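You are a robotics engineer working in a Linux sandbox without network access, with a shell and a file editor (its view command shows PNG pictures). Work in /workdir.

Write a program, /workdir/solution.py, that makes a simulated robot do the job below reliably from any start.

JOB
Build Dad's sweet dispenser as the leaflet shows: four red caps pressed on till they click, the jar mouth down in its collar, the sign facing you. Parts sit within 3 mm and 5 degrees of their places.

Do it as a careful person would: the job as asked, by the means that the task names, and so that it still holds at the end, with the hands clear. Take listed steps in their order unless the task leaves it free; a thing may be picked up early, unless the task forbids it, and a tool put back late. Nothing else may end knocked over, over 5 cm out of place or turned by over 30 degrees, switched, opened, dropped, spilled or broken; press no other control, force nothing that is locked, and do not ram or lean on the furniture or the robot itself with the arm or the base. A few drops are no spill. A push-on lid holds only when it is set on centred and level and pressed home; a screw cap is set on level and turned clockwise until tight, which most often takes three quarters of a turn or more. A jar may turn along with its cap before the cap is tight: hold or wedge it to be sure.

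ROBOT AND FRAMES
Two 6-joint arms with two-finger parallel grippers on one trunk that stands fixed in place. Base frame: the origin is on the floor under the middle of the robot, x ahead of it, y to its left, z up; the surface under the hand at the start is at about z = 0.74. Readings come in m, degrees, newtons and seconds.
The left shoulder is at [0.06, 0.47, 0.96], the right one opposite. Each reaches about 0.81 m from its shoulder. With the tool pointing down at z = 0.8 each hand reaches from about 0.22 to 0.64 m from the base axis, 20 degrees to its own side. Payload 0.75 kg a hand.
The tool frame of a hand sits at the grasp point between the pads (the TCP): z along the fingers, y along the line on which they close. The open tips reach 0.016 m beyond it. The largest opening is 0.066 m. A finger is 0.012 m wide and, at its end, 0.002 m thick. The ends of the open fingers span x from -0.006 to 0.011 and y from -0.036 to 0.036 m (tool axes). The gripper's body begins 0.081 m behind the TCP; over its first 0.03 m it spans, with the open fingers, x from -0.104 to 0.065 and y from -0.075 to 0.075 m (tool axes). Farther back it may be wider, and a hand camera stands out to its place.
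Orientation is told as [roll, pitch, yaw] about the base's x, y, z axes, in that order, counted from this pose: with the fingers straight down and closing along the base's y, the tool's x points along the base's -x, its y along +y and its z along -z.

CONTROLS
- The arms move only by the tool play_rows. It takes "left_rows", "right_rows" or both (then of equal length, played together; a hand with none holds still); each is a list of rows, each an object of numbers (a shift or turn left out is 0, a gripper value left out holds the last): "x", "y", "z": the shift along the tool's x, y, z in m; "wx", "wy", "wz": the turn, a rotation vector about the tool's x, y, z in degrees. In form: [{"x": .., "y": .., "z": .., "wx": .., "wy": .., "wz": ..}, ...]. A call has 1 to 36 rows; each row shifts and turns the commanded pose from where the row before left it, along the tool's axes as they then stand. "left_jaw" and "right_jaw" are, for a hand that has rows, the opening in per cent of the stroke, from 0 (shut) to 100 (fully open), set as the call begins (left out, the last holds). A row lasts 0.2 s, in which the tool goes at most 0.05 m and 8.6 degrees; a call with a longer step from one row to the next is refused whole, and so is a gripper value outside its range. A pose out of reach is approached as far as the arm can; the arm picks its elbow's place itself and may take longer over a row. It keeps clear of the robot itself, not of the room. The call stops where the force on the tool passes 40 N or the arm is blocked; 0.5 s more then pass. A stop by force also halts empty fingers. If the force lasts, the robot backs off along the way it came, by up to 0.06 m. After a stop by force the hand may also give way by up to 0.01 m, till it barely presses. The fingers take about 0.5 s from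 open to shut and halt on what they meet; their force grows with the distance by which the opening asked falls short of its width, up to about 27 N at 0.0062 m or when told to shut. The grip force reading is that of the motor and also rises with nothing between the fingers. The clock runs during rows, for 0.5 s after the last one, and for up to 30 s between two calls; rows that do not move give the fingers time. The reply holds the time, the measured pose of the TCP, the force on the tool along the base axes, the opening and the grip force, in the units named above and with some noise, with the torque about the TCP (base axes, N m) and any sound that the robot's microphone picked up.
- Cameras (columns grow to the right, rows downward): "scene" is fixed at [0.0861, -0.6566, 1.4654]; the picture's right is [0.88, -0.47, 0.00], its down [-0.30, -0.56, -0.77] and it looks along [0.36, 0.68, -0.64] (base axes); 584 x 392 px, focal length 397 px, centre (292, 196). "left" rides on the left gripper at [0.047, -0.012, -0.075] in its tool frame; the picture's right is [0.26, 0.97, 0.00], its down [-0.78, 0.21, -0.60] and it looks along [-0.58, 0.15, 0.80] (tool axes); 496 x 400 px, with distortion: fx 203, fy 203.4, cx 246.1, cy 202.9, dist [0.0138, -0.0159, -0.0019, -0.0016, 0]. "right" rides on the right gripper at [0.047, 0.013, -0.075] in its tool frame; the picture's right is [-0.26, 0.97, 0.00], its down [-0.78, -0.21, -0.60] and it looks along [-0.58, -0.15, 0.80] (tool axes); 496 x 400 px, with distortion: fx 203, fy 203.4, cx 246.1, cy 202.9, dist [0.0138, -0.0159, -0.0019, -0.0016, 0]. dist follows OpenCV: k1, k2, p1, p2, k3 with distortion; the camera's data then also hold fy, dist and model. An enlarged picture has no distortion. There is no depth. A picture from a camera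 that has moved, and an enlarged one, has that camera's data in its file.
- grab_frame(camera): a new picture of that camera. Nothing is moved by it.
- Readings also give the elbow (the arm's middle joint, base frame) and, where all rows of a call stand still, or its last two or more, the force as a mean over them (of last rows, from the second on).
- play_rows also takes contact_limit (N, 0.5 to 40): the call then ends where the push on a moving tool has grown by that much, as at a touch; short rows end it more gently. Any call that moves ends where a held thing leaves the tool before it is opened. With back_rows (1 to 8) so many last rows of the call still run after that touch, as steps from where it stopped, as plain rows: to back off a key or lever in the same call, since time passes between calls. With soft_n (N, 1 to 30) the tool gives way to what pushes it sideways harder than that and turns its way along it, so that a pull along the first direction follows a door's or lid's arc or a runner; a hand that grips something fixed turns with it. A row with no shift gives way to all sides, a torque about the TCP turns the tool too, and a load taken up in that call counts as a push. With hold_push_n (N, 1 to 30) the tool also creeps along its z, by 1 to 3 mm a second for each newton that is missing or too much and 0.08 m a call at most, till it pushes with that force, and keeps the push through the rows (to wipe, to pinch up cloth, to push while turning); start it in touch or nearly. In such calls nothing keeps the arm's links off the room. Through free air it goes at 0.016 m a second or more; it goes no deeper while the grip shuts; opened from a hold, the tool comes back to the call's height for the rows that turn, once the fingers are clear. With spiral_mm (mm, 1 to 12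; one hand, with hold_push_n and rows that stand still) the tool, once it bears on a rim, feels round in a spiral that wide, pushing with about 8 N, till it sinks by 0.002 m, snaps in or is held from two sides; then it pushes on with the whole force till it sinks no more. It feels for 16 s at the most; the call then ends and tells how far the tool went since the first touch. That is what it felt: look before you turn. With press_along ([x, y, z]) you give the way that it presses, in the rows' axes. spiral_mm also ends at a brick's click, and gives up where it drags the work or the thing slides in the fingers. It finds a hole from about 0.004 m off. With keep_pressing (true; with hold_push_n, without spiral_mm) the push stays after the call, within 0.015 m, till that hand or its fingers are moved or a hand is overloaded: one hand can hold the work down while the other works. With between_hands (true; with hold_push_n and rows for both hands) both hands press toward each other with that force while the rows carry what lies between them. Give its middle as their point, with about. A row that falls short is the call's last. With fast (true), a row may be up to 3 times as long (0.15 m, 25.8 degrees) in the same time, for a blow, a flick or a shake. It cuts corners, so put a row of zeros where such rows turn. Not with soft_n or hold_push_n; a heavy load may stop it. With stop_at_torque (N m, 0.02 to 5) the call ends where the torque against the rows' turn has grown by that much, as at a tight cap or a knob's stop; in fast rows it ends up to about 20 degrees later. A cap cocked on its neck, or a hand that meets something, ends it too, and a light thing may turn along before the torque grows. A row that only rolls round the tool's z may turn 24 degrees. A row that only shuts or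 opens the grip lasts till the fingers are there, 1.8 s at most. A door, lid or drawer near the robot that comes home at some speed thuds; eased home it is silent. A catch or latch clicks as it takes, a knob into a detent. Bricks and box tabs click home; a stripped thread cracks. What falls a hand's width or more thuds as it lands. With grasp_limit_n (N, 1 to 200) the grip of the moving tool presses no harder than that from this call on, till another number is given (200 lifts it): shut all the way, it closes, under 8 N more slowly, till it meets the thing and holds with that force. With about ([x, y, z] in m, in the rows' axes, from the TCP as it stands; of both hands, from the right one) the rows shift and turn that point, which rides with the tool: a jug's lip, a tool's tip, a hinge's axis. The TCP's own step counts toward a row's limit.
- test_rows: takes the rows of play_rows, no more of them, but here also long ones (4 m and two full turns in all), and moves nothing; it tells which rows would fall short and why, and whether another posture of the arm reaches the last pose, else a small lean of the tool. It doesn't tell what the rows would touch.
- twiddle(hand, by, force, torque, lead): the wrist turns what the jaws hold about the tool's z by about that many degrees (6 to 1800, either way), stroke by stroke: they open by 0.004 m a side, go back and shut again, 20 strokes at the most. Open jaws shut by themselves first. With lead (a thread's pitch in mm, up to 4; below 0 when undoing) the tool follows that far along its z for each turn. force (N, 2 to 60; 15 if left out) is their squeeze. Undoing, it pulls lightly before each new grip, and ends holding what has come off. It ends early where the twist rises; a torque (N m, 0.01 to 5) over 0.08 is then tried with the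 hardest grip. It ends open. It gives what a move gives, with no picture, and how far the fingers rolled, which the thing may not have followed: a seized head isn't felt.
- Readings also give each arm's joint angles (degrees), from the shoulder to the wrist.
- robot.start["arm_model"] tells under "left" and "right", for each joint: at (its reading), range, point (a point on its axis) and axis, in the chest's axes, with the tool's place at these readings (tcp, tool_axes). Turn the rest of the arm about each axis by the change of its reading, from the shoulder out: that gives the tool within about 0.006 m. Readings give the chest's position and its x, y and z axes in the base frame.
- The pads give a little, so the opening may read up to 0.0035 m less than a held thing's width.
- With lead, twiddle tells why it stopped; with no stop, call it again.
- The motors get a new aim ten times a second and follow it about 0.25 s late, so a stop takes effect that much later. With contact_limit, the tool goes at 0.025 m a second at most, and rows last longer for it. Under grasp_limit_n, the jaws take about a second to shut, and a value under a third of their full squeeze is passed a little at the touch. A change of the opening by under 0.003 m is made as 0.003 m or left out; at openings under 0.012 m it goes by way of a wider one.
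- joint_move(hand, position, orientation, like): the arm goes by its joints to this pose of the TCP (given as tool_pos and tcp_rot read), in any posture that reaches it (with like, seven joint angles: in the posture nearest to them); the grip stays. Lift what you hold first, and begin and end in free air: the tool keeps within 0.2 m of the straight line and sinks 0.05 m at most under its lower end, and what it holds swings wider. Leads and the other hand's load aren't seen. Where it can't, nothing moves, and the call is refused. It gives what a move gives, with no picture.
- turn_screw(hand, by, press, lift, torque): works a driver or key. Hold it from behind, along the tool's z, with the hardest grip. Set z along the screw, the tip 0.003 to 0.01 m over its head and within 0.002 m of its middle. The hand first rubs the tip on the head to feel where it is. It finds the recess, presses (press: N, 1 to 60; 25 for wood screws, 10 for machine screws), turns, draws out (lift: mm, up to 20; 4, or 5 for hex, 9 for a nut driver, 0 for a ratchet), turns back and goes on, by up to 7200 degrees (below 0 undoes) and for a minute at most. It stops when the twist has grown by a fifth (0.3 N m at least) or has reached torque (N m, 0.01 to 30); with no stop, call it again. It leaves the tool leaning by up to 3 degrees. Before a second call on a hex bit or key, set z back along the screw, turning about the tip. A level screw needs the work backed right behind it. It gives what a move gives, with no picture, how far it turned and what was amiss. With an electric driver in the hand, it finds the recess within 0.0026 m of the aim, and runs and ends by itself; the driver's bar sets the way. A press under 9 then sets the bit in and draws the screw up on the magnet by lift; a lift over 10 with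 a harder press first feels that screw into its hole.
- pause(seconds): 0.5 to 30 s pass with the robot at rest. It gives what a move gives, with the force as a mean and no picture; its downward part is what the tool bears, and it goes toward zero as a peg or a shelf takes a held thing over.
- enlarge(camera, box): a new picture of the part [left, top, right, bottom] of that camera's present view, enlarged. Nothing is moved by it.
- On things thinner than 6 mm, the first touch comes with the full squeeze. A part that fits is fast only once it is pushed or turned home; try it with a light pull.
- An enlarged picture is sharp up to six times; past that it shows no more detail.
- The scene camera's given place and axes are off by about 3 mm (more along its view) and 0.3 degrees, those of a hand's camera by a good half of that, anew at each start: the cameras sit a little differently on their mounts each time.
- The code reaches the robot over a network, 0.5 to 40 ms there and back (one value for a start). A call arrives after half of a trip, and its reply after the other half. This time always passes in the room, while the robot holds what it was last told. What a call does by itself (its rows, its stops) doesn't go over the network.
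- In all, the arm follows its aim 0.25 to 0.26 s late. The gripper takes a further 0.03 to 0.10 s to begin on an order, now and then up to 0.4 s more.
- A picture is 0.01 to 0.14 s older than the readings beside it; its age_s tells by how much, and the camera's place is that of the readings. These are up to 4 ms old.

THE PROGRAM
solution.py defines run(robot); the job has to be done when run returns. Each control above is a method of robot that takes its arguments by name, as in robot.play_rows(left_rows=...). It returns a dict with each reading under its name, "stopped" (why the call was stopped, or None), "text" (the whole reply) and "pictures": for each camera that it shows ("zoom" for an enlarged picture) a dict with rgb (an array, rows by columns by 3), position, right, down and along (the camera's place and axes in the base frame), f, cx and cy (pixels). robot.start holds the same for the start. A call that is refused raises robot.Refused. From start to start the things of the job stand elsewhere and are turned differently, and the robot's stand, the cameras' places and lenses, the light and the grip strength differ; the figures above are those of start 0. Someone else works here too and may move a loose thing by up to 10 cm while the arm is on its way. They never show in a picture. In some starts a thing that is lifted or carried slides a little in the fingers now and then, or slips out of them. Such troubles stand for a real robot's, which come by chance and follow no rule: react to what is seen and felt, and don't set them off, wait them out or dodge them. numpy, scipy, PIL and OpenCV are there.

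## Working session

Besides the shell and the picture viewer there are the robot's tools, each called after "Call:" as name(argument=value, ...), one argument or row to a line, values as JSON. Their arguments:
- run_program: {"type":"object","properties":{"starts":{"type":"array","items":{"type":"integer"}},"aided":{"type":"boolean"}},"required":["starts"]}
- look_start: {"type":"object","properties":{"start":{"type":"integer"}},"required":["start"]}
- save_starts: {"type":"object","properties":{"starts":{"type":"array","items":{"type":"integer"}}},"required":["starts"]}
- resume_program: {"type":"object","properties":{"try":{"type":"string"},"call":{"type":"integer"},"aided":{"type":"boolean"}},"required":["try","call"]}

Start 0 reads:
time: 0.0
left_tool_pos: [0.3207, 0.1504, 1.0435]
left_tcp_rot: [0.9, 0.8, -0.2]
left_contact_force: [0.1, 0.8, 0.4]
left_wrist_torque: [0.05, 0.02, 0.03]
left_finger_gap: 0.066
left_grasp_force: 0.0
left_joint angles: [50.8, 11.2, 0.0, 78.8, 0.1, 91.2, 50.5]
left_elbow: [0.1341, 0.38, 1.2429]
right_tool_pos: [0.2694, -0.1057, 1.0773]
right_tcp_rot: [-1.0, 0.6, 0.3]
right_contact_force: [-0.2, -0.1, 0.5]
right_wrist_torque: [-0.02, 0.02, 0.02]
right_finger_gap: 0.066
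right_grasp_force: 0.1
right_joint angles: [60.1, 13.3, 0.0, 69.3, 0.1, 98.7, 59.8]
right_elbow: [0.1229, -0.3599, 1.2379]
chest position: [-0.0, -0.0, 0.9601]
chest axes: [[1.0, 0.0, 0.0], [0.0, 1.0, 0.0], [0.0, 0.0, 1.0]]
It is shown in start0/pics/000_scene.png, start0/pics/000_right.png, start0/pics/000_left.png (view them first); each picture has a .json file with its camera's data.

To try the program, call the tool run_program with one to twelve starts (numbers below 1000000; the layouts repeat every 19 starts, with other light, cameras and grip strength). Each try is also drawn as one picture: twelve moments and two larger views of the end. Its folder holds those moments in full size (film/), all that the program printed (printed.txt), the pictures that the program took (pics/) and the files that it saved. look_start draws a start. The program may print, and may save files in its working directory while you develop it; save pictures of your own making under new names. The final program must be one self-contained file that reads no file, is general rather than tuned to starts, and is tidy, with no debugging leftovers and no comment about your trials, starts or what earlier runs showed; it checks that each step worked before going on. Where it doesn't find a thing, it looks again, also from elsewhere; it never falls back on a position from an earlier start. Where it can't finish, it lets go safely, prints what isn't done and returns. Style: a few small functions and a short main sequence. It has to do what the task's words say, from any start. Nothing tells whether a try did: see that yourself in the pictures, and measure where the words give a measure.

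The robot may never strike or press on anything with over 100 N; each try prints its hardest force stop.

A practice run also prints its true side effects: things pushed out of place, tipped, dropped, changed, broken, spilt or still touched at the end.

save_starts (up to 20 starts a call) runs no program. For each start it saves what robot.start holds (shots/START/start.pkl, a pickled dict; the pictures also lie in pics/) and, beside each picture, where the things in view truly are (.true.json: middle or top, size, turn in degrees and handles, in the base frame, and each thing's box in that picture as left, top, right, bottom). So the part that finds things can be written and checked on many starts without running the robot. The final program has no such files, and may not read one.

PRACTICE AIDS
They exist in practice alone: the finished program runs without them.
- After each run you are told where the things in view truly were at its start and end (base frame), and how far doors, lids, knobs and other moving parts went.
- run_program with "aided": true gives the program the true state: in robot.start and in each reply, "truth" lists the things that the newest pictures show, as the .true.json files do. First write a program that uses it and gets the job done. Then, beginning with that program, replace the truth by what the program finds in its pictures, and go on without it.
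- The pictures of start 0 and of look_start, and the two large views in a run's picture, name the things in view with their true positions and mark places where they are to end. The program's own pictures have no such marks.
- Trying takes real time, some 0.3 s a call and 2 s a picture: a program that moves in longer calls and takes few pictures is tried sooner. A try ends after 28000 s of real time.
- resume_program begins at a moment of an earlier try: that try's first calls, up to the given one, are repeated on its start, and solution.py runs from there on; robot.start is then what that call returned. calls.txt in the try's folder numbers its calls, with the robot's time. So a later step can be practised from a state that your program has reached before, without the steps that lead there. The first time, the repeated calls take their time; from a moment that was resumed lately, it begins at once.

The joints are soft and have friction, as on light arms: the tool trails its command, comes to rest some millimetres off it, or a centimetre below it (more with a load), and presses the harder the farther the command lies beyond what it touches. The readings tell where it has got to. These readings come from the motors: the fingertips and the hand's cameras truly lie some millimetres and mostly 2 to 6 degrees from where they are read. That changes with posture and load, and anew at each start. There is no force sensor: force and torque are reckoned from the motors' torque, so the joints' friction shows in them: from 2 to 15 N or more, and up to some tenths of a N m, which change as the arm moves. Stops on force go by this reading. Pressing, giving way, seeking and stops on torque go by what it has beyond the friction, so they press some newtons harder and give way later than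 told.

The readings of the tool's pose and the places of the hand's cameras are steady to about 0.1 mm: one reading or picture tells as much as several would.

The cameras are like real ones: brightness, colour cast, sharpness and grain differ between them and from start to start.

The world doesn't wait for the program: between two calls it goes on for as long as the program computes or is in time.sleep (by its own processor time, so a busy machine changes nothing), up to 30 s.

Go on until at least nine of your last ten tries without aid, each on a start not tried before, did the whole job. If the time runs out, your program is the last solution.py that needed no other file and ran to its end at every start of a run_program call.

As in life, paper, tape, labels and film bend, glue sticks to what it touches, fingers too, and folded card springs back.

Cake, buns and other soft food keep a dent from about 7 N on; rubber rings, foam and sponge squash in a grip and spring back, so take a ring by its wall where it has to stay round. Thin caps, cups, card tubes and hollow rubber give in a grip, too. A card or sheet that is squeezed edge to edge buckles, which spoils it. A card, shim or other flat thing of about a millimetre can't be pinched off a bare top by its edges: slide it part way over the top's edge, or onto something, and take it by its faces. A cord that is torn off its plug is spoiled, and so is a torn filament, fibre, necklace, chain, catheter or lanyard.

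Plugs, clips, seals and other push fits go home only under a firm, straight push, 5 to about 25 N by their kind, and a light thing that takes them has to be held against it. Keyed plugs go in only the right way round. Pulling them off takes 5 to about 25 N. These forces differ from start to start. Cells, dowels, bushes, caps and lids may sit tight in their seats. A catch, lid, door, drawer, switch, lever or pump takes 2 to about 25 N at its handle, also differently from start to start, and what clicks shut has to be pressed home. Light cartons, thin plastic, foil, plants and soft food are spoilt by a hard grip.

```bash
cd /workdir; ls -laR . | head -50; cat start0/pics/*.json; nproc; free -g; python3 -V
```

```text
.:
total 16
drwxr-xr-x  4 agent agent 4096 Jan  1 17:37 .
drwxr-xr-x 22 root  root  4096 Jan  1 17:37 ..
drwxr-xr-x  2 agent agent 4096 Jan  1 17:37 pics
drwxr-xr-x  3 agent agent 4096 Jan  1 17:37 start0

./pics:
total 8
drwxr-xr-x 2 agent agent 4096 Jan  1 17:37 .
drwxr-xr-x 4 agent agent 4096 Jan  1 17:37 ..

./start0:
total 12
drwxr-xr-x 3 agent agent 4096 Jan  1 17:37 .
drwxr-xr-x 4 agent agent 4096 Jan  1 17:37 ..
drwxr-xr-x 2 agent agent 4096 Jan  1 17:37 pics

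./start0/pics:
total 1008
drwxr-xr-x 2 agent agent   4096 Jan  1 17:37 .
drwxr-xr-x 3 agent agent   4096 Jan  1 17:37 ..
-rw-r--r-- 1 agent agent    278 Jan  1  1970 000_left.json
-rw-r--r-- 1 agent agent 316069 Jan  1  1970 000_left.png
-rw-r--r-- 1 agent agent    280 Jan  1  1970 000_right.json
-rw-r--r-- 1 agent agent 304607 Jan  1  1970 000_right.png
-rw-r--r-- 1 agent agent    199 Jan  1  1970 000_scene.json
-rw-r--r-- 1 agent agent 384114 Jan  1  1970 000_scene.png
{"position": [0.2752, 0.1365, 1.1185], "right": [-0.2509, 0.9679, 0.0182], "down": [0.7847, 0.1923, 0.5893], "along": [0.5668, 0.1621, -0.8077], "f": 203.0, "cx": 246.1, "cy": 202.9, "fy": 203.4, "dist": [0.0138, -0.0159, -0.0019, -0.0016, 0], "model": "radial", "age_s": 0.035}{"position": [0.2231, -0.0916, 1.1528], "right": [0.2533, 0.9672, -0.0204], "down": [0.7831, -0.1926, 0.5913], "along": [0.5679, -0.1657, -0.8062], "f": 203.0, "cx": 246.1, "cy": 202.9, "fy": 203.4, "dist": [0.0138, -0.0159, -0.0019, -0.0016, 0], "model": "radial", "age_s": 0.03}{"position": [0.0861, -0.6566, 1.4654], "right": [0.8806, -0.4739, 0.0], "down": [-0.3029, -0.5628, -0.7691], "along": [0.3645, 0.6772, -0.6391], "f": 397.2, "cx": 292.0, "cy": 196.0, "age_s": 0.032}2
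               total        used        free      shared  buff/cache   available
Mem:               3           0           3           0           0           3
Swap:              0           0           0
Python 3.13.15
```

View /workdir/start0/pics/000_scene.png

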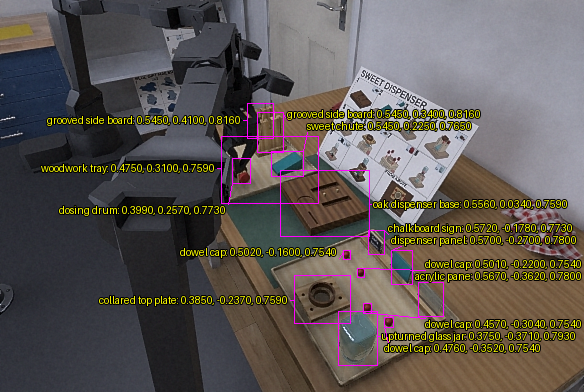

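View /workdir/start0/pics/000_right.png

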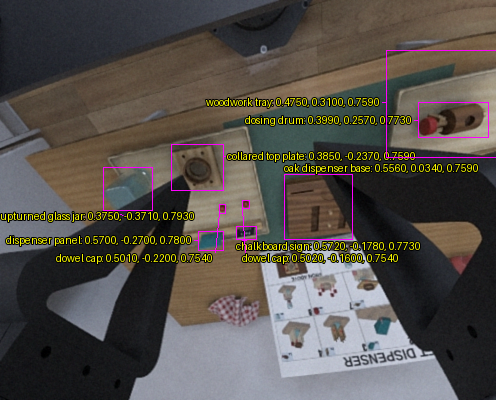

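View /workdir/start0/pics/000_left.png

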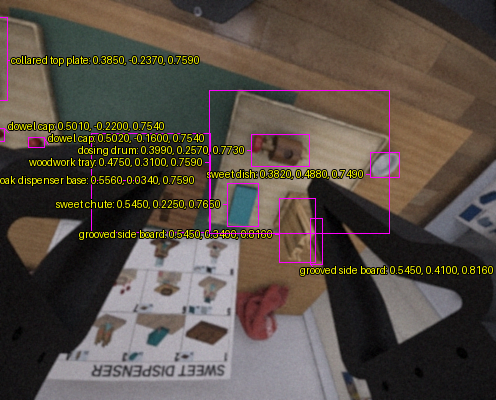

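Call:
save_starts(
  starts=[0,1,2,3,4,5,6,7,8,9,10,11,12,13,14,15,16,17,18],
)

```text
shots/0: start.pkl, pics/000_scene.true.json, pics/000_right.true.json, pics/000_left.true.json
shots/1: start.pkl, pics/000_scene.true.json, pics/000_right.true.json, pics/000_left.true.json
shots/2: start.pkl, pics/000_scene.true.json, pics/000_right.true.json, pics/000_left.true.json
shots/3: start.pkl, pics/000_scene.true.json, pics/000_right.true.json, pics/000_left.true.json
shots/4: start.pkl, pics/000_scene.true.json, pics/000_right.true.json, pics/000_left.true.json
shots/5: start.pkl, pics/000_scene.true.json, pics/000_right.true.json, pics/000_left.true.json
shots/6: start.pkl, pics/000_scene.true.json, pics/000_right.true.json, pics/000_left.true.json
shots/7: start.pkl, pics/000_scene.true.json, pics/000_right.true.json, pics/000_left.true.json
shots/8: start.pkl, pics/000_scene.true.json, pics/000_right.true.json, pics/000_left.true.json
shots/9: start.pkl, pics/000_scene.true.json, pics/000_right.true.json, pics/000_left.true.json
shots/10: start.pkl, pics/000_scene.true.json, pics/000_right.true.json, pics/000_left.true.json
shots/11: start.pkl, pics/000_scene.true.json, pics/000_right.true.json, pics/000_left.true.json
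shots/12: start.pkl, pics/000_scene.true.json, pics/000_right.true.json, pics/000_left.true.json
shots/13: start.pkl, pics/000_scene.true.json, pics/000_right.true.json, pics/000_left.true.json
shots/14: start.pkl, pics/000_scene.true.json, pics/000_right.true.json, pics/000_left.true.json
shots/15: start.pkl, pics/000_scene.true.json, pics/000_right.true.json, pics/000_left.true.json
shots/16: start.pkl, pics/000_scene.true.json, pics/000_right.true.json, pics/000_left.true.json
shots/17: start.pkl, pics/000_scene.true.json, pics/000_right.true.json, pics/000_left.true.json
shots/18: start.pkl, pics/000_scene.true.json, pics/000_right.true.json, pics/000_left.true.json
```

```bash
cd /workdir; ls -R shots/0; cat shots/0/pics/000_scene.true.json; echo; python3 -c "
import pickle
d=pickle.load(open('shots/0/start.pkl','rb'))
for k,v in d.items():
    if k=='pictures':
        for c,p in v.items(): print(c,{a:(b if a!='rgb' else b.shape) for a,b in p.items()})
    else: print(k,':',v)
"; pip list 2>/dev/null
```

```text
shots/0:
pics
start.pkl

shots/0/pics:
000_left.json
000_left.png
000_left.true.json
000_right.json
000_right.png
000_right.true.json
000_scene.json
000_scene.png
000_scene.true.json
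{"time_s": 0.0, "things": [{"name": "oak dispenser base", "centre": [0.556, 0.034, 0.759], "size": [0.2, 0.17, 0.039], "yaw": -95.0, "tilt": 0, "foot_top_z": [0.74, 0.779], "box": [280, 170, 369, 236]}, {"name": "sweet chute", "centre": [0.545, 0.225, 0.765], "size": [0.048, 0.084, 0.038], "yaw": -90.0, "tilt": 0, "foot_top_z": [0.746, 0.784], "box": [271, 151, 303, 176]}, {"name": "grooved side board", "centre": [0.545, 0.34, 0.816], "size": [0.018, 0.084, 0.132], "yaw": -90.0, "tilt": 0, "foot_top_z": [0.75, 0.882], "box": [257, 112, 283, 152]}, {"name": "grooved side board", "centre": [0.545, 0.41, 0.816], "size": [0.018, 0.084, 0.132], "yaw": -90.0, "tilt": 0, "foot_top_z": [0.75, 0.882], "box": [247, 103, 273, 138]}, {"name": "dosing drum", "centre": [0.399, 0.257, 0.773], "size": [0.107, 0.046, 0.046], "yaw": -90.0, "tilt": 9, "foot_top_z": [0.747, 0.799], "box": [232, 158, 250, 183]}, {"name": "dispenser panel", "centre": [0.57, -0.27, 0.78], "size": [0.059, 0.004, 0.06], "yaw": -91.0, "tilt": 0, "foot_top_z": [0.75, 0.809], "box": [391, 250, 412, 284]}, {"name": "acrylic pane", "centre": [0.567, -0.362, 0.78], "size": [0.059, 0.004, 0.06], "yaw": -91.0, "tilt": 0, "foot_top_z": [0.75, 0.809], "box": [418, 282, 443, 316]}, {"name": "collared top plate", "centre": [0.385, -0.237, 0.759], "size": [0.092, 0.084, 0.026], "yaw": -4.0, "tilt": 0, "foot_top_z": [0.746, 0.772], "box": [294, 275, 350, 323]}, {"name": "upturned glass jar", "centre": [0.375, -0.371, 0.793], "size": [0.054, 0.054, 0.095], "yaw": 89.0, "tilt": 0, "foot_top_z": [0.746, 0.841], "box": [338, 311, 377, 365]}, {"name": "sweet dish", "centre": [0.382, 0.488, 0.749], "size": [0.054, 0.053, 0.018], "yaw": -94.0, "tilt": 0, "foot_top_z": [0.74, 0.758]}, {"name": "chalkboard sign", "centre": [0.572, -0.178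, 0.773], "size": [0.05, 0.004, 0.046], "yaw": -91.0, "tilt": 0, "foot_top_z": [0.75, 0.796], "box": [368, 230, 384, 254]}, {"name": "dowel cap", "centre": [0.502, -0.16, 0.754], "size": [0.016, 0.016, 0.016], "yaw": -91.0, "tilt": 0, "foot_top_z": [0.746, 0.762], "box": [343, 250, 350, 259]}, {"name": "dowel cap", "centre": [0.457, -0.304, 0.754], "size": [0.016, 0.016, 0.016], "yaw": 67.0, "tilt": 0, "foot_top_z": [0.746, 0.762], "box": [363, 303, 371, 313]}, {"name": "dowel cap", "centre": [0.501, -0.22, 0.754], "size": [0.016, 0.016, 0.016], "yaw": -91.0, "tilt": 0, "foot_top_z": [0.746, 0.762], "box": [357, 268, 364, 277]}, {"name": "dowel cap", "centre": [0.476, -0.352, 0.754], "size": [0.016, 0.016, 0.016], "yaw": 119.0, "tilt": 0, "foot_top_z": [0.746, 0.762], "box": [384, 317, 393, 327]}, {"name": "woodwork tray", "centre": [0.475, 0.31, 0.759], "size": [0.3, 0.29, 0.038], "yaw": -90.0, "tilt": 0, "foot_top_z": [0.74, 0.778], "box": [221, 136, 318, 203]}]}
stopped : None
text : time: 0.0
left_tool_pos: [0.3207, 0.1504, 1.0435]
left_tcp_rot: [0.9, 0.8, -0.2]
left_contact_force: [0.1, 0.8, 0.4]
left_wrist_torque: [0.05, 0.02, 0.03]
left_finger_gap: 0.066
left_grasp_force: 0.0
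left_joint angles: [50.8, 11.2, 0.0, 78.8, 0.1, 91.2, 50.5]
left_elbow: [0.1341, 0.38, 1.2429]
right_tool_pos: [0.2694, -0.1057, 1.0773]
right_tcp_rot: [-1.0, 0.6, 0.3]
right_contact_force: [-0.2, -0.1, 0.5]
right_wrist_torque: [-0.02, 0.02, 0.02]
right_finger_gap: 0.066
right_grasp_force: 0.1
right_joint angles: [60.1, 13.3, 0.0, 69.3, 0.1, 98.7, 59.8]
right_elbow: [0.1229, -0.3599, 1.2379]
chest position: [-0.0, -0.0, 0.9601]
chest axes: [[1.0, 0.0, 0.0], [0.0, 1.0, 0.0], [0.0, 0.0, 1.0]]
time : 0.0
left_tool_pos : [0.3207, 0.1504, 1.0435]
left_tcp_rot : [0.9, 0.8, -0.2]
left_contact_force : [0.1, 0.8, 0.4]
left_wrist_torque : [0.05, 0.02, 0.03]
left_finger_gap : 0.066
left_grasp_force : 0.0
left_joint angles : [50.8, 11.2, 0.0, 78.8, 0.1, 91.2, 50.5]
left_elbow : [0.1341, 0.38, 1.2429]
right_tool_pos : [0.2694, -0.1057, 1.0773]
right_tcp_rot : [-1.0, 0.6, 0.3]
right_contact_force : [-0.2, -0.1, 0.5]
right_wrist_torque : [-0.02, 0.02, 0.02]
right_finger_gap : 0.066
right_grasp_force : 0.1
right_joint angles : [60.1, 13.3, 0.0, 69.3, 0.1, 98.7, 59.8]
right_elbow : [0.1229, -0.3599, 1.2379]
chest position : [-0.0, -0.0, 0.9601]
chest axes : [[1.0, 0.0, 0.0], [0.0, 1.0, 0.0], [0.0, 0.0, 1.0]]
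scene {'position': array([ 0.0861, -0.6566,  1.4654]), 'right': array([ 0.8806, -0.4739,  0.    ]), 'down': array([-0.3029, -0.5628, -0.7691]), 'along': array([ 0.3645,  0.6772, -0.6391]), 'f': 397.2, 'cx': 292.0, 'cy': 196.0, 'age_s': 0.032, 'rgb': (392, 584, 3)}
right {'position': array([ 0.2231, -0.0916,  1.1528]), 'right': array([ 0.2533,  0.9672, -0.0204]), 'down': array([ 0.7831, -0.1926,  0.5913]), 'along': array([ 0.5679, -0.1657, -0.8062]), 'f': 203.0, 'cx': 246.1, 'cy': 202.9, 'fy': 203.4, 'dist': array([ 0.0138, -0.0159, -0.0019, -0.0016,  0.    ]), 'model': 'radial', 'age_s': 0.03, 'rgb': (400, 496, 3)}
left {'position': array([0.2752, 0.1365, 1.1185]), 'right': array([-0.2509,  0.9679,  0.0182]), 'down': array([0.7847, 0.1923, 0.5893]), 'along': array([ 0.5668,  0.1621, -0.8077]), 'f': 203.0, 'cx': 246.1, 'cy': 202.9, 'fy': 203.4, 'dist': array([ 0.0138, -0.0159, -0.0019, -0.0016,  0.    ]), 'model': 'radial', 'age_s': 0.035, 'rgb': (400, 496, 3)}
arm_model : {'left': {'at': [50.78, 11.16, 0.0, 78.8, 0.07, 91.22, 50.54], 'range': [[-175.0, 175.0], [-104.0, 70.0], [0.0, 0.0], [2.0, 178.0], [-175.0, 175.0], [-105.0, 126.0], [-175.0, 175.0]], 'point': [[0.06, 0.47, -0.048], [0.06, 0.47, 0.0], [0.06, 0.47, 0.0], [0.1337, 0.3797, 0.2828], [0.2601, 0.2248, 0.2829], [0.3234, 0.1473, 0.283], [0.3219, 0.1489, 0.1783]], 'axis': [[0.0, 0.0, -1.0], [0.7747, 0.6323, 0.0], [0.0, 0.0, 0.0], [0.7747, 0.6323, 0.0], [-0.6323, 0.7747, -0.0006], [0.7747, 0.6323, -0.0012], [0.014, -0.0152, 0.9998]], 'slides': [False, False, False, False, False, False, False], 'tcp': [0.3206, 0.1504, 0.0833], 'tool_axes': [[-0.9999, 0.0032, 0.0132], [0.0034, 0.9999, 0.0151], [-0.0132, 0.0152, -0.9998]]}, 'right': {'at': [60.09, 13.28, 0.0, 69.3, 0.07, 98.68, 59.79], 'range': [[-175.0, 175.0], [-104.0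, 70.0], [0.0, 0.0], [2.0, 178.0], [-175.0, 175.0], [-105.0, 126.0], [-175.0, 175.0]], 'point': [[0.06, -0.47, -0.0481], [0.06, -0.47, 0.0], [0.06, -0.47, 0.0], [0.1233, -0.36, 0.2783], [0.2222, -0.1881, 0.3041], [0.2716, -0.1022, 0.3171], [0.2703, -0.1041, 0.2123]], 'axis': [[0.0, 0.0, 1.0], [-0.8668, 0.4987, 0.0], [0.0, 0.0, 0.0], [-0.8668, 0.4987, 0.0], [0.4945, 0.8595, 0.1292], [-0.8669, 0.4985, 0.0013], [-0.012, -0.0184, -0.9998]], 'slides': [False, False, False, False, False, False, False], 'tcp': [0.2693, -0.1059, 0.1174], 'tool_axes': [[-0.9999, -0.0046, 0.0113], [-0.0048, 0.9998, -0.0183], [-0.0112, -0.0184, -0.9998]]}}
```

```bash
cd /workdir; python3 - <<'E'
import json,glob
for s in range(19):
    seen={}
    best=None
    allt=[]
    for c in ['scene','left','right']:
        t=json.load(open(f'shots/{s}/pics/000_{c}.true.json'))['things']
        for x in t:
            k=(x['name'],tuple(x['centre']))
            if k not in seen: seen[k]=x
    print('START',s)
    for k,x in sorted(seen.items()):
        print('   ',x['name'],x['centre'],x['size'],x['yaw'],x['tilt'],x['foot_top_z'], {a:b for a,b in x.items() if a not in('name','centre','size','yaw','tilt','foot_top_z','box')})
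    if s>=5: break
E
```

```text
START 0
    acrylic pane [0.567, -0.362, 0.78] [0.059, 0.004, 0.06] -91.0 0 [0.75, 0.809] {}
    chalkboard sign [0.572, -0.178, 0.773] [0.05, 0.004, 0.046] -91.0 0 [0.75, 0.796] {}
    collared top plate [0.385, -0.237, 0.759] [0.092, 0.084, 0.026] -4.0 0 [0.746, 0.772] {}
    dispenser panel [0.57, -0.27, 0.78] [0.059, 0.004, 0.06] -91.0 0 [0.75, 0.809] {}
    dosing drum [0.399, 0.257, 0.773] [0.107, 0.046, 0.046] -90.0 9 [0.747, 0.799] {}
    dowel cap [0.457, -0.304, 0.754] [0.016, 0.016, 0.016] 67.0 0 [0.746, 0.762] {}
    dowel cap [0.476, -0.352, 0.754] [0.016, 0.016, 0.016] 119.0 0 [0.746, 0.762] {}
    dowel cap [0.501, -0.22, 0.754] [0.016, 0.016, 0.016] -91.0 0 [0.746, 0.762] {}
    dowel cap [0.502, -0.16, 0.754] [0.016, 0.016, 0.016] -91.0 0 [0.746, 0.762] {}
    grooved side board [0.545, 0.34, 0.816] [0.018, 0.084, 0.132] -90.0 0 [0.75, 0.882] {}
    grooved side board [0.545, 0.41, 0.816] [0.018, 0.084, 0.132] -90.0 0 [0.75, 0.882] {}
    oak dispenser base [0.556, 0.034, 0.759] [0.2, 0.17, 0.039] -95.0 0 [0.74, 0.779] {}
    sweet chute [0.545, 0.225, 0.765] [0.048, 0.084, 0.038] -90.0 0 [0.746, 0.784] {}
    sweet dish [0.382, 0.488, 0.749] [0.054, 0.053, 0.018] -94.0 0 [0.74, 0.758] {}
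    upturned glass jar [0.375, -0.371, 0.793] [0.054, 0.054, 0.095] 89.0 0 [0.746, 0.841] {}
    woodwork tray [0.475, 0.31, 0.759] [0.3, 0.29, 0.038] -90.0 0 [0.74, 0.778] {}
START 1
    acrylic pane [0.58, -0.362, 0.78] [0.059, 0.004, 0.06] -90.0 0 [0.75, 0.809] {}
    chalkboard sign [0.58, -0.178, 0.773] [0.05, 0.004, 0.046] -90.0 0 [0.75, 0.796] {}
    collared top plate [0.402, -0.218, 0.759] [0.092, 0.084, 0.026] 30.0 0 [0.746, 0.772] {}
    dispenser panel [0.58, -0.27, 0.78] [0.059, 0.004, 0.06] -90.0 0 [0.75, 0.809] {}
    dosing drum [0.399, 0.257, 0.773] [0.107, 0.046, 0.046] -90.0 9 [0.747, 0.799] {}
    dowel cap [0.483, -0.322, 0.754] [0.016, 0.016, 0.016] -179.0 0 [0.746, 0.762] {}
    dowel cap [0.51, -0.282, 0.754] [0.016, 0.016, 0.016] -90.0 0 [0.746, 0.762] {}
    dowel cap [0.51, -0.222, 0.754] [0.016, 0.016, 0.016] -90.0 0 [0.746, 0.762] {}
    dowel cap [0.51, -0.162, 0.754] [0.016, 0.016, 0.016] -90.0 0 [0.746, 0.762] {}
    fittings tray [0.475, -0.27, 0.751] [0.3, 0.29, 0.022] -90.0 0 [0.74, 0.762] {}
    grooved side board [0.545, 0.34, 0.816] [0.018, 0.084, 0.132] -90.0 0 [0.75, 0.882] {}
    grooved side board [0.545, 0.41, 0.816] [0.018, 0.084, 0.132] -90.0 0 [0.75, 0.882] {}
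    oak dispenser base [0.553, 0.0, 0.759] [0.2, 0.17, 0.039] -90.0 0 [0.74, 0.779] {}
    sweet chute [0.545, 0.225, 0.765] [0.048, 0.084, 0.038] -90.0 0 [0.746, 0.784] {}
    sweet dish [0.383, 0.409, 0.755] [0.054, 0.053, 0.018] -122.0 0 [0.746, 0.764] {}
    upturned glass jar [0.419, -0.362, 0.793] [0.054, 0.054, 0.095] -16.0 0 [0.746, 0.841] {}
START 2
    acrylic pane [0.523, -0.421, 0.78] [0.059, 0.004, 0.06] -93.0 0 [0.75, 0.809] {}
    chalkboard sign [0.532, -0.237, 0.773] [0.05, 0.004, 0.046] -93.0 0 [0.75, 0.796] {}
    collared top plate [0.365, -0.25, 0.759] [0.092, 0.084, 0.026] -73.0 0 [0.746, 0.772] {}
    dispenser panel [0.527, -0.329, 0.78] [0.059, 0.004, 0.06] -93.0 0 [0.75, 0.809] {}
    dosing drum [0.351, 0.216, 0.773] [0.107, 0.046, 0.046] -90.0 9 [0.747, 0.799] {}
    dowel cap [0.391, -0.384, 0.754] [0.016, 0.016, 0.016] 55.0 0 [0.746, 0.762] {}
    dowel cap [0.431, -0.351, 0.754] [0.016, 0.016, 0.016] -120.0 0 [0.746, 0.762] {}
    dowel cap [0.46, -0.278, 0.754] [0.016, 0.016, 0.016] -93.0 0 [0.746, 0.762] {}
    dowel cap [0.463, -0.218, 0.754] [0.016, 0.016, 0.016] -93.0 0 [0.746, 0.762] {}
    grooved side board [0.496, 0.299, 0.816] [0.018, 0.084, 0.132] -90.0 0 [0.75, 0.882] {}
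    grooved side board [0.496, 0.369, 0.816] [0.018, 0.084, 0.132] -90.0 0 [0.75, 0.882] {}
    oak dispenser base [0.479, -0.019, 0.759] [0.2, 0.17, 0.039] -100.0 0 [0.74, 0.779] {}
    sweet chute [0.497, 0.184, 0.765] [0.048, 0.084, 0.038] -90.0 0 [0.746, 0.784] {}
    sweet dish [0.332, 0.445, 0.749] [0.054, 0.053, 0.018] -95.0 0 [0.74, 0.758] {}
    upturned glass jar [0.323, -0.439, 0.793] [0.054, 0.054, 0.095] 107.0 0 [0.746, 0.841] {}
    woodwork tray [0.427, 0.268, 0.759] [0.3, 0.29, 0.038] -90.0 0 [0.74, 0.778] {}
START 3
    acrylic pane [0.58, -0.462, 0.78] [0.059, 0.004, 0.06] -90.0 0 [0.75, 0.809] {}
    chalkboard sign [0.58, -0.278, 0.773] [0.05, 0.004, 0.046] -90.0 0 [0.75, 0.796] {}
    collared top plate [0.422, -0.326, 0.759] [0.092, 0.084, 0.026] -56.0 0 [0.746, 0.772] {}
    dispenser panel [0.58, -0.37, 0.78] [0.059, 0.004, 0.06] -90.0 0 [0.75, 0.809] {}
    dosing drum [0.399, 0.157, 0.773] [0.107, 0.046, 0.046] -90.0 9 [0.747, 0.799] {}
    dowel cap [0.453, -0.419, 0.754] [0.016, 0.016, 0.016] 13.0 0 [0.746, 0.762] {}
    dowel cap [0.51, -0.322, 0.754] [0.016, 0.016, 0.016] -90.0 0 [0.746, 0.762] {}
    dowel cap [0.51, -0.262, 0.754] [0.016, 0.016, 0.016] -90.0 0 [0.746, 0.762] {}
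    grooved side board [0.545, 0.24, 0.816] [0.018, 0.084, 0.132] -90.0 0 [0.75, 0.882] {}
    grooved side board [0.545, 0.31, 0.816] [0.018, 0.084, 0.132] -90.0 0 [0.75, 0.882] {}
    oak dispenser base [0.537, -0.095, 0.759] [0.2, 0.17, 0.039] -92.0 0 [0.74, 0.779] {}
    sweet chute [0.545, 0.125, 0.765] [0.048, 0.084, 0.038] -90.0 0 [0.746, 0.784] {}
    sweet dish [0.446, 0.327, 0.755] [0.054, 0.053, 0.018] 37.0 0 [0.746, 0.764] {}
    upturned glass jar [0.396, -0.43, 0.793] [0.054, 0.054, 0.095] -84.0 0 [0.746, 0.841] {}
    woodwork tray [0.475, 0.21, 0.759] [0.3, 0.29, 0.038] -90.0 0 [0.74, 0.778] {}
START 4
    acrylic pane [0.478, -0.412, 0.78] [0.059, 0.004, 0.06] -91.0 0 [0.75, 0.809] {}
    chalkboard sign [0.483, -0.228, 0.773] [0.05, 0.004, 0.046] -91.0 0 [0.75, 0.796] {}
    collared top plate [0.334, -0.226, 0.759] [0.092, 0.084, 0.026] 161.0 0 [0.746, 0.772] {}
    dispenser panel [0.481, -0.32, 0.78] [0.059, 0.004, 0.06] -91.0 0 [0.75, 0.809] {}
    dosing drum [0.299, 0.207, 0.773] [0.107, 0.046, 0.046] -90.0 9 [0.747, 0.799] {}
    dowel cap [0.383, -0.38, 0.754] [0.016, 0.016, 0.016] 8.0 0 [0.746, 0.762] {}
    dowel cap [0.393, -0.325, 0.754] [0.016, 0.016, 0.016] -37.0 0 [0.746, 0.762] {}
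    dowel cap [0.412, -0.271, 0.754] [0.016, 0.016, 0.016] -91.0 0 [0.746, 0.762] {}
    dowel cap [0.414, -0.211, 0.754] [0.016, 0.016, 0.016] -91.0 0 [0.746, 0.762] {}
    grooved side board [0.445, 0.29, 0.816] [0.018, 0.084, 0.132] -90.0 0 [0.75, 0.882] {}
    grooved side board [0.445, 0.36, 0.816] [0.018, 0.084, 0.132] -90.0 0 [0.75, 0.882] {}
    oak dispenser base [0.437, -0.026, 0.759] [0.2, 0.17, 0.039] -87.0 0 [0.74, 0.779] {}
    sweet chute [0.445, 0.175, 0.765] [0.048, 0.084, 0.038] -90.0 0 [0.746, 0.784] {}
    sweet dish [0.3, 0.355, 0.755] [0.054, 0.053, 0.018] -90.0 0 [0.746, 0.764] {}
    upturned glass jar [0.292, -0.331, 0.793] [0.054, 0.054, 0.095] 111.0 0 [0.746, 0.841] {}
    woodwork tray [0.375, 0.26, 0.759] [0.3, 0.29, 0.038] -90.0 0 [0.74, 0.778] {}
START 5
    acrylic pane [0.58, -0.512, 0.78] [0.059, 0.004, 0.06] -90.0 0 [0.75, 0.809] {}
    chalkboard sign [0.58, -0.328, 0.773] [0.05, 0.004, 0.046] -90.0 0 [0.75, 0.796] {}
    collared top plate [0.4, -0.34, 0.759] [0.092, 0.084, 0.026] -90.0 0 [0.746, 0.772] {}
    dispenser panel [0.58, -0.42, 0.78] [0.059, 0.004, 0.06] -90.0 0 [0.75, 0.809] {}
    dosing drum [0.399, 0.107, 0.773] [0.107, 0.046, 0.046] -90.0 9 [0.747, 0.799] {}
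    dowel cap [0.505, -0.453, 0.754] [0.016, 0.016, 0.016] -23.0 0 [0.746, 0.762] {}
    dowel cap [0.51, -0.492, 0.754] [0.016, 0.016, 0.016] -90.0 0 [0.746, 0.762] {}
    dowel cap [0.51, -0.372, 0.754] [0.016, 0.016, 0.016] -90.0 0 [0.746, 0.762] {}
    dowel cap [0.51, -0.312, 0.754] [0.016, 0.016, 0.016] -90.0 0 [0.746, 0.762] {}
    fittings tray [0.475, -0.42, 0.751] [0.3, 0.29, 0.022] -90.0 0 [0.74, 0.762] {}
    grooved side board [0.545, 0.19, 0.816] [0.018, 0.084, 0.132] -90.0 0 [0.75, 0.882] {}
    grooved side board [0.545, 0.26, 0.816] [0.018, 0.084, 0.132] -90.0 0 [0.75, 0.882] {}
    oak dispenser base [0.511, -0.135, 0.759] [0.2, 0.17, 0.039] -77.0 0 [0.74, 0.779] {}
    sweet chute [0.545, 0.075, 0.765] [0.048, 0.084, 0.038] -90.0 0 [0.746, 0.784] {}
    sweet dish [0.44, 0.276, 0.755] [0.054, 0.053, 0.018] -158.0 0 [0.746, 0.764] {}
    upturned glass jar [0.389, -0.537, 0.793] [0.054, 0.054, 0.095] 179.0 0 [0.746, 0.841] {}
```

```bash
cd /workdir; python3 - <<'E'
from PIL import Image
ims=[Image.open(f'shots/{s}/pics/000_scene.png') for s in range(19)]
W,H=ims[0].size
for k in range(2):
    M=Image.new('RGB',(W*3,H*3))
    for i,im in enumerate(ims[k*9:k*9+9]): M.paste(im,((i%3)*W,(i//3)*H))
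    M.save(f'/tmp/m{k}.png')
E
```

```text
(no output)
```

View /tmp/m0.png

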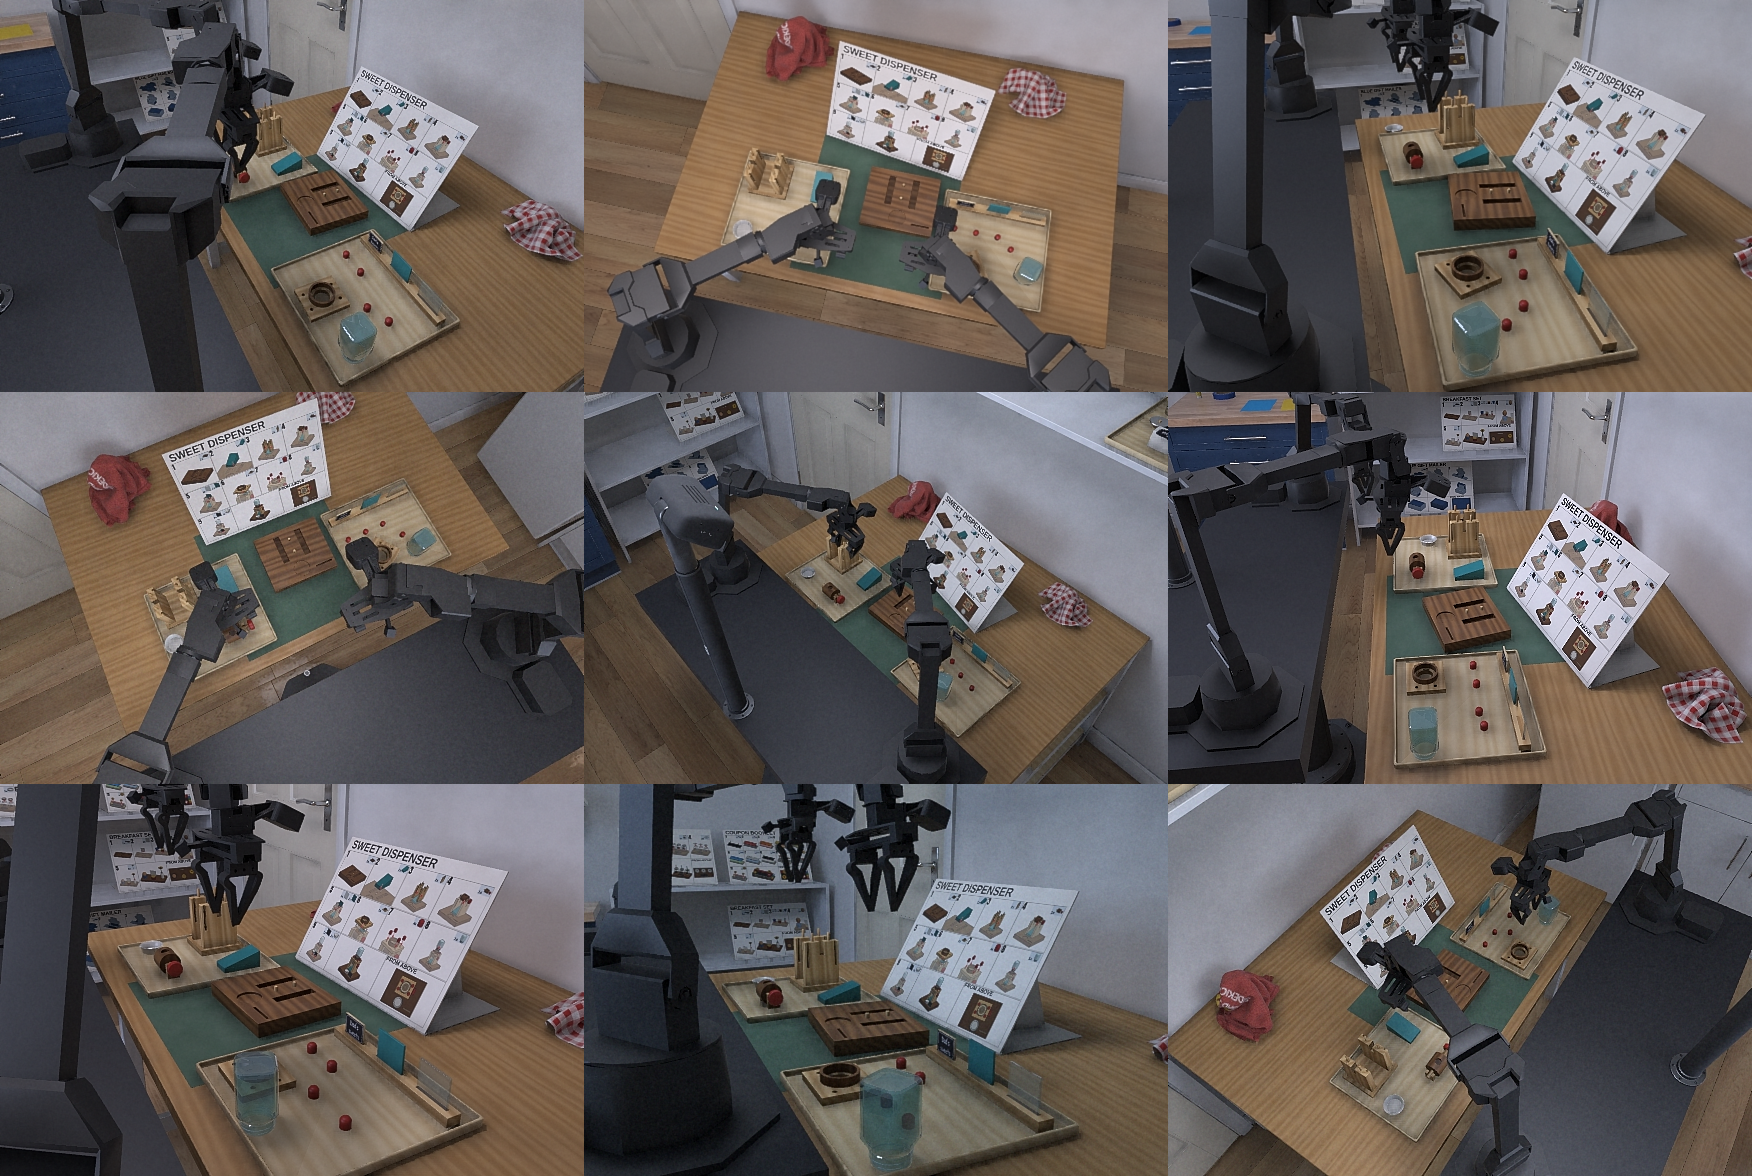

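```bash
cd /workdir; cat > solution.py <<'E'
import numpy as np
from PIL import Image
def run(robot):
    print([m for m in dir(robot) if not m.startswith('_')])
    print(robot.start.keys())
    boxes={'a':[245,35,420,185],'b':[250,50,335,105],'c':[325,60,415,120],'d':[245,90,330,140],'e':[315,100,405,150],'f':[240,115,325,170],'g':[315,130,400,185]}
    for k,b in boxes.items():
        r=robot.enlarge(camera='scene',box=b)
        p=r['pictures']['zoom']
        print(k,{a:(b if a!='rgb' else b.shape) for a,b in p.items()})
        print(r['text'])
        Image.fromarray(p['rgb']).save(f'z_{k}.png')
E
```

```text
(no output)
```

Call:
run_program(
  starts=[1],
  aided=true,
)

```text
start 1: the program ran to its end; ended at 1 s after 7 calls; force stops 0; side effects: none; picture: runs/002_start1/film.png
truly, at the start (base frame, m): oak dispenser base middle [0.553, 0.0, 0.759], turned -90.0 degrees; sweet chute middle [0.545, 0.225, 0.765], turned -90.0 degrees; grooved side board middle [0.545, 0.34, 0.816], turned -90.0 degrees; grooved side board middle [0.545, 0.41, 0.816], turned -90.0 degrees; dosing drum middle [0.399, 0.257, 0.773], turned -90.0 degrees; dispenser panel middle [0.58, -0.27, 0.78], turned -90.0 degrees; acrylic pane middle [0.58, -0.362, 0.78], turned -90.0 degrees; collared top plate middle [0.402, -0.218, 0.759], turned 30.0 degrees; upturned glass jar middle [0.419, -0.362, 0.793], turned -16.0 degrees; sweet dish middle [0.383, 0.409, 0.755], turned -122.0 degrees; chalkboard sign middle [0.58, -0.178, 0.773], turned -90.0 degrees; dowel cap middle [0.51, -0.162, 0.754], turned -90.0 degrees; dowel cap middle [0.483, -0.322, 0.754], turned -179.0 degrees; dowel cap middle [0.51, -0.222, 0.754], turned -90.0 degrees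; dowel cap middle [0.51, -0.282, 0.754], turned -90.0 degrees; fittings tray middle [0.475, -0.27, 0.751], turned -90.0 degrees
truly, at the end (base frame, m): oak dispenser base middle [0.553, 0.0, 0.759], turned -90.0 degrees; sweet chute middle [0.545, 0.225, 0.765], turned -90.0 degrees; grooved side board middle [0.545, 0.34, 0.816], turned -90.0 degrees; grooved side board middle [0.545, 0.41, 0.816], turned -90.0 degrees; dosing drum middle [0.399, 0.257, 0.773], turned -90.0 degrees; dispenser panel middle [0.58, -0.27, 0.78], turned -90.0 degrees; acrylic pane middle [0.58, -0.362, 0.78], turned -90.0 degrees; collared top plate middle [0.402, -0.218, 0.759], turned 30.0 degrees; upturned glass jar middle [0.419, -0.362, 0.793], turned -16.0 degrees; sweet dish middle [0.383, 0.409, 0.755], turned -122.0 degrees; chalkboard sign middle [0.58, -0.178, 0.773], turned -90.0 degrees; dowel cap middle [0.51, -0.162, 0.754], turned -90.0 degrees; dowel cap middle [0.483, -0.322, 0.754], turned -179.0 degrees; dowel cap middle [0.51, -0.222, 0.754], turned -90.0 degrees; dowel cap middle [0.51, -0.282, 0.754], turned -90.0 degrees; fittings tray middle [0.475, -0.27, 0.751], turned -90.0 degrees
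eft_contact_force', 'left_wrist_torque', 'left_finger_gap', 'left_grasp_force', 'left_joint angles', 'left_elbow', 'right_tool_pos', 'right_tcp_rot', 'right_contact_force', 'right_wrist_torque', 'right_finger_gap', 'right_grasp_force', 'right_joint angles', 'right_elbow', 'chest position', 'chest axes', 'truth', 'pictures', 'arm_model'])
a {'position': array([ 0.0642, -0.0342,  2.1906]), 'right': array([ 0.2061, -0.9785,  0.    ]), 'down': array([-0.9236, -0.1946, -0.3302]), 'along': array([ 0.3231,  0.0681, -0.9439]), 'f': 1407.3, 'cx': 186.2, 'cy': 420.7, 'age_s': 0.076, 'rgb': (392, 584, 3)}
2.61 times; it has an f, cx and cy of its own
b {'position': array([ 0.0642, -0.0342,  2.1906]), 'right': array([ 0.2061, -0.9785,  0.    ]), 'down': array([-0.9236, -0.1946, -0.3302]), 'along': array([ 0.3231,  0.0681, -0.9439]), 'f': 3699.9, 'cx': 288.6, 'cy': 1010.2, 'age_s': 0.072, 'rgb': (392, 584, 3)}
6.87 times; it has an f, cx and cy of its own
c {'position': array([ 0.0642, -0.0342,  2.1906]), 'right': array([ 0.2061, -0.9785,  0.    ]), 'down': array([-0.9236, -0.1946, -0.3302]), 'along': array([ 0.3231,  0.0681, -0.9439]), 'f': 3494.3, 'cx': -214.1, 'cy': 883.8, 'age_s': 0.098, 'rgb': (392, 584, 3)}
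6.49 times; it has an f, cx and cy of its own
d {'position': array([ 0.0642, -0.0342,  2.1906]), 'right': array([ 0.2061, -0.9785,  0.    ]), 'down': array([-0.9236, -0.1946, -0.3302]), 'along': array([ 0.3231,  0.0681, -0.9439]), 'f': 3699.9, 'cx': 322.9, 'cy': 752.5, 'age_s': 0.124, 'rgb': (392, 584, 3)}
6.87 times; it has an f, cx and cy of its own
e {'position': array([ 0.0642, -0.0342,  2.1906]), 'right': array([ 0.2061, -0.9785,  0.    ]), 'down': array([-0.9236, -0.1946, -0.3302]), 'along': array([ 0.3231,  0.0681, -0.9439]), 'f': 3494.3, 'cx': -149.2, 'cy': 656.7, 'age_s': 0.093, 'rgb': (392, 584, 3)}
6.49 times; it has an f, cx and cy of its own
f {'position': array([ 0.0642, -0.0342,  2.1906]), 'right': array([ 0.2061, -0.9785,  0.    ]), 'down': array([-0.9236, -0.1946, -0.3302]), 'along': array([ 0.3231,  0.0681, -0.9439]), 'f': 3699.9, 'cx': 357.3, 'cy': 563.6, 'age_s': 0.089, 'rgb': (392, 584, 3)}
6.87 times; it has an f, cx and cy of its own
g {'position': array([ 0.0642, -0.0342,  2.1906]), 'right': array([ 0.2061, -0.9785,  0.    ]), 'down': array([-0.9236, -0.1946, -0.3302]), 'along': array([ 0.3231,  0.0681, -0.9439]), 'f': 3699.9, 'cx': -158.0, 'cy': 460.5, 'age_s': 0.115, 'rgb': (392, 584, 3)}
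6.87 times; it has an f, cx and cy of its own
```

```bash
cd /workdir; ls -R runs/002_start1 | head -50; head -c 1500 runs/002_start1/printed.txt; python3 - <<'E'
from PIL import Image
import glob
fs=sorted(glob.glob('runs/002_start1/**/z_*.png',recursive=True)) or sorted(glob.glob('z_*.png'))
print(fs)
M=Image.new('RGB',(584*2,392*3))
for i,f in enumerate(fs[1:]): M.paste(Image.open(f),((i%2)*584,(i//2)*392))
M.resize((584*3,392*9//2),Image.LANCZOS).save('/tmp/m.png')
E
```

```text
runs/002_start1:
calls.txt
film
film.png
pics
printed.txt
solution.py
z_a.png
z_b.png
z_c.png
z_d.png
z_e.png
z_f.png
z_g.png

runs/002_start1/film:
00_0s.png
01_0s.png
02_0s.png
03_0s.png
04_0s.png
05_0s.png
06_1s.png
07_1s.png
08_1s.png
09_1s.png
10_1s.png
11_1s.png

runs/002_start1/pics:
000_left.json
000_left.png
000_right.json
000_right.png
000_scene.json
000_scene.png
001_zoom.json
001_zoom.png
002_zoom.json
002_zoom.png
003_zoom.json
003_zoom.png
004_zoom.json
004_zoom.png
005_zoom.json
005_zoom.png
006_zoom.json
006_zoom.png
007_zoom.json
007_zoom.png
['Refused', 'start']
dict_keys(['stopped', 'text', 'time', 'left_tool_pos', 'left_tcp_rot', 'left_contact_force', 'left_wrist_torque', 'left_finger_gap', 'left_grasp_force', 'left_joint angles', 'left_elbow', 'right_tool_pos', 'right_tcp_rot', 'right_contact_force', 'right_wrist_torque', 'right_finger_gap', 'right_grasp_force', 'right_joint angles', 'right_elbow', 'chest position', 'chest axes', 'truth', 'pictures', 'arm_model'])
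a {'position': array([ 0.0642, -0.0342,  2.1906]), 'right': array([ 0.2061, -0.9785,  0.    ]), 'down': array([-0.9236, -0.1946, -0.3302]), 'along': array([ 0.3231,  0.0681, -0.9439]), 'f': 1407.3, 'cx': 186.2, 'cy': 420.7, 'age_s': 0.076, 'rgb': (392, 584, 3)}
2.61 times; it has an f, cx and cy of its own
b {'position': array([ 0.0642, -0.0342,  2.1906]), 'right': array([ 0.2061, -0.9785,  0.    ]), 'down': array([-0.9236, -0.1946, -0.3302]), 'along': array([ 0.3231,  0.0681, -0.9439]), 'f': 3699.9, 'cx': 288.6, 'cy': 1010.2, 'age_s': 0.072, 'rgb': (392, 584, 3)}
6.87 times; it has an f, cx and cy of its own
c {'position': array([ 0.0642, -0.0342,  2.1906]), 'right': array([ 0.2061, -0.9785,  0.    ]), 'down': array([-0.9236, -0.1946, -0.3302]), 'along': array([ 0.3231,  0.0681, -0.9439]), 'f': 3494.3, 'cx': -214.1, 'cy': 883.8, 'age_s': 0.098, 'rgb': (392, 584, 3)}
6.49 times; it has an f, cx and cy of its own
d {'position': array([ 0.0642, -0.0342,  2.1906]), 'right': array([ 0.2061, -0.9785,  0.    ]), 'down': array([-0.9236, -0.1946, -0.3302]), ['runs/002_start1/z_a.png', 'runs/002_start1/z_b.png', 'runs/002_start1/z_c.png', 'runs/002_start1/z_d.png', 'runs/002_start1/z_e.png', 'runs/002_start1/z_f.png', 'runs/002_start1/z_g.png']
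```

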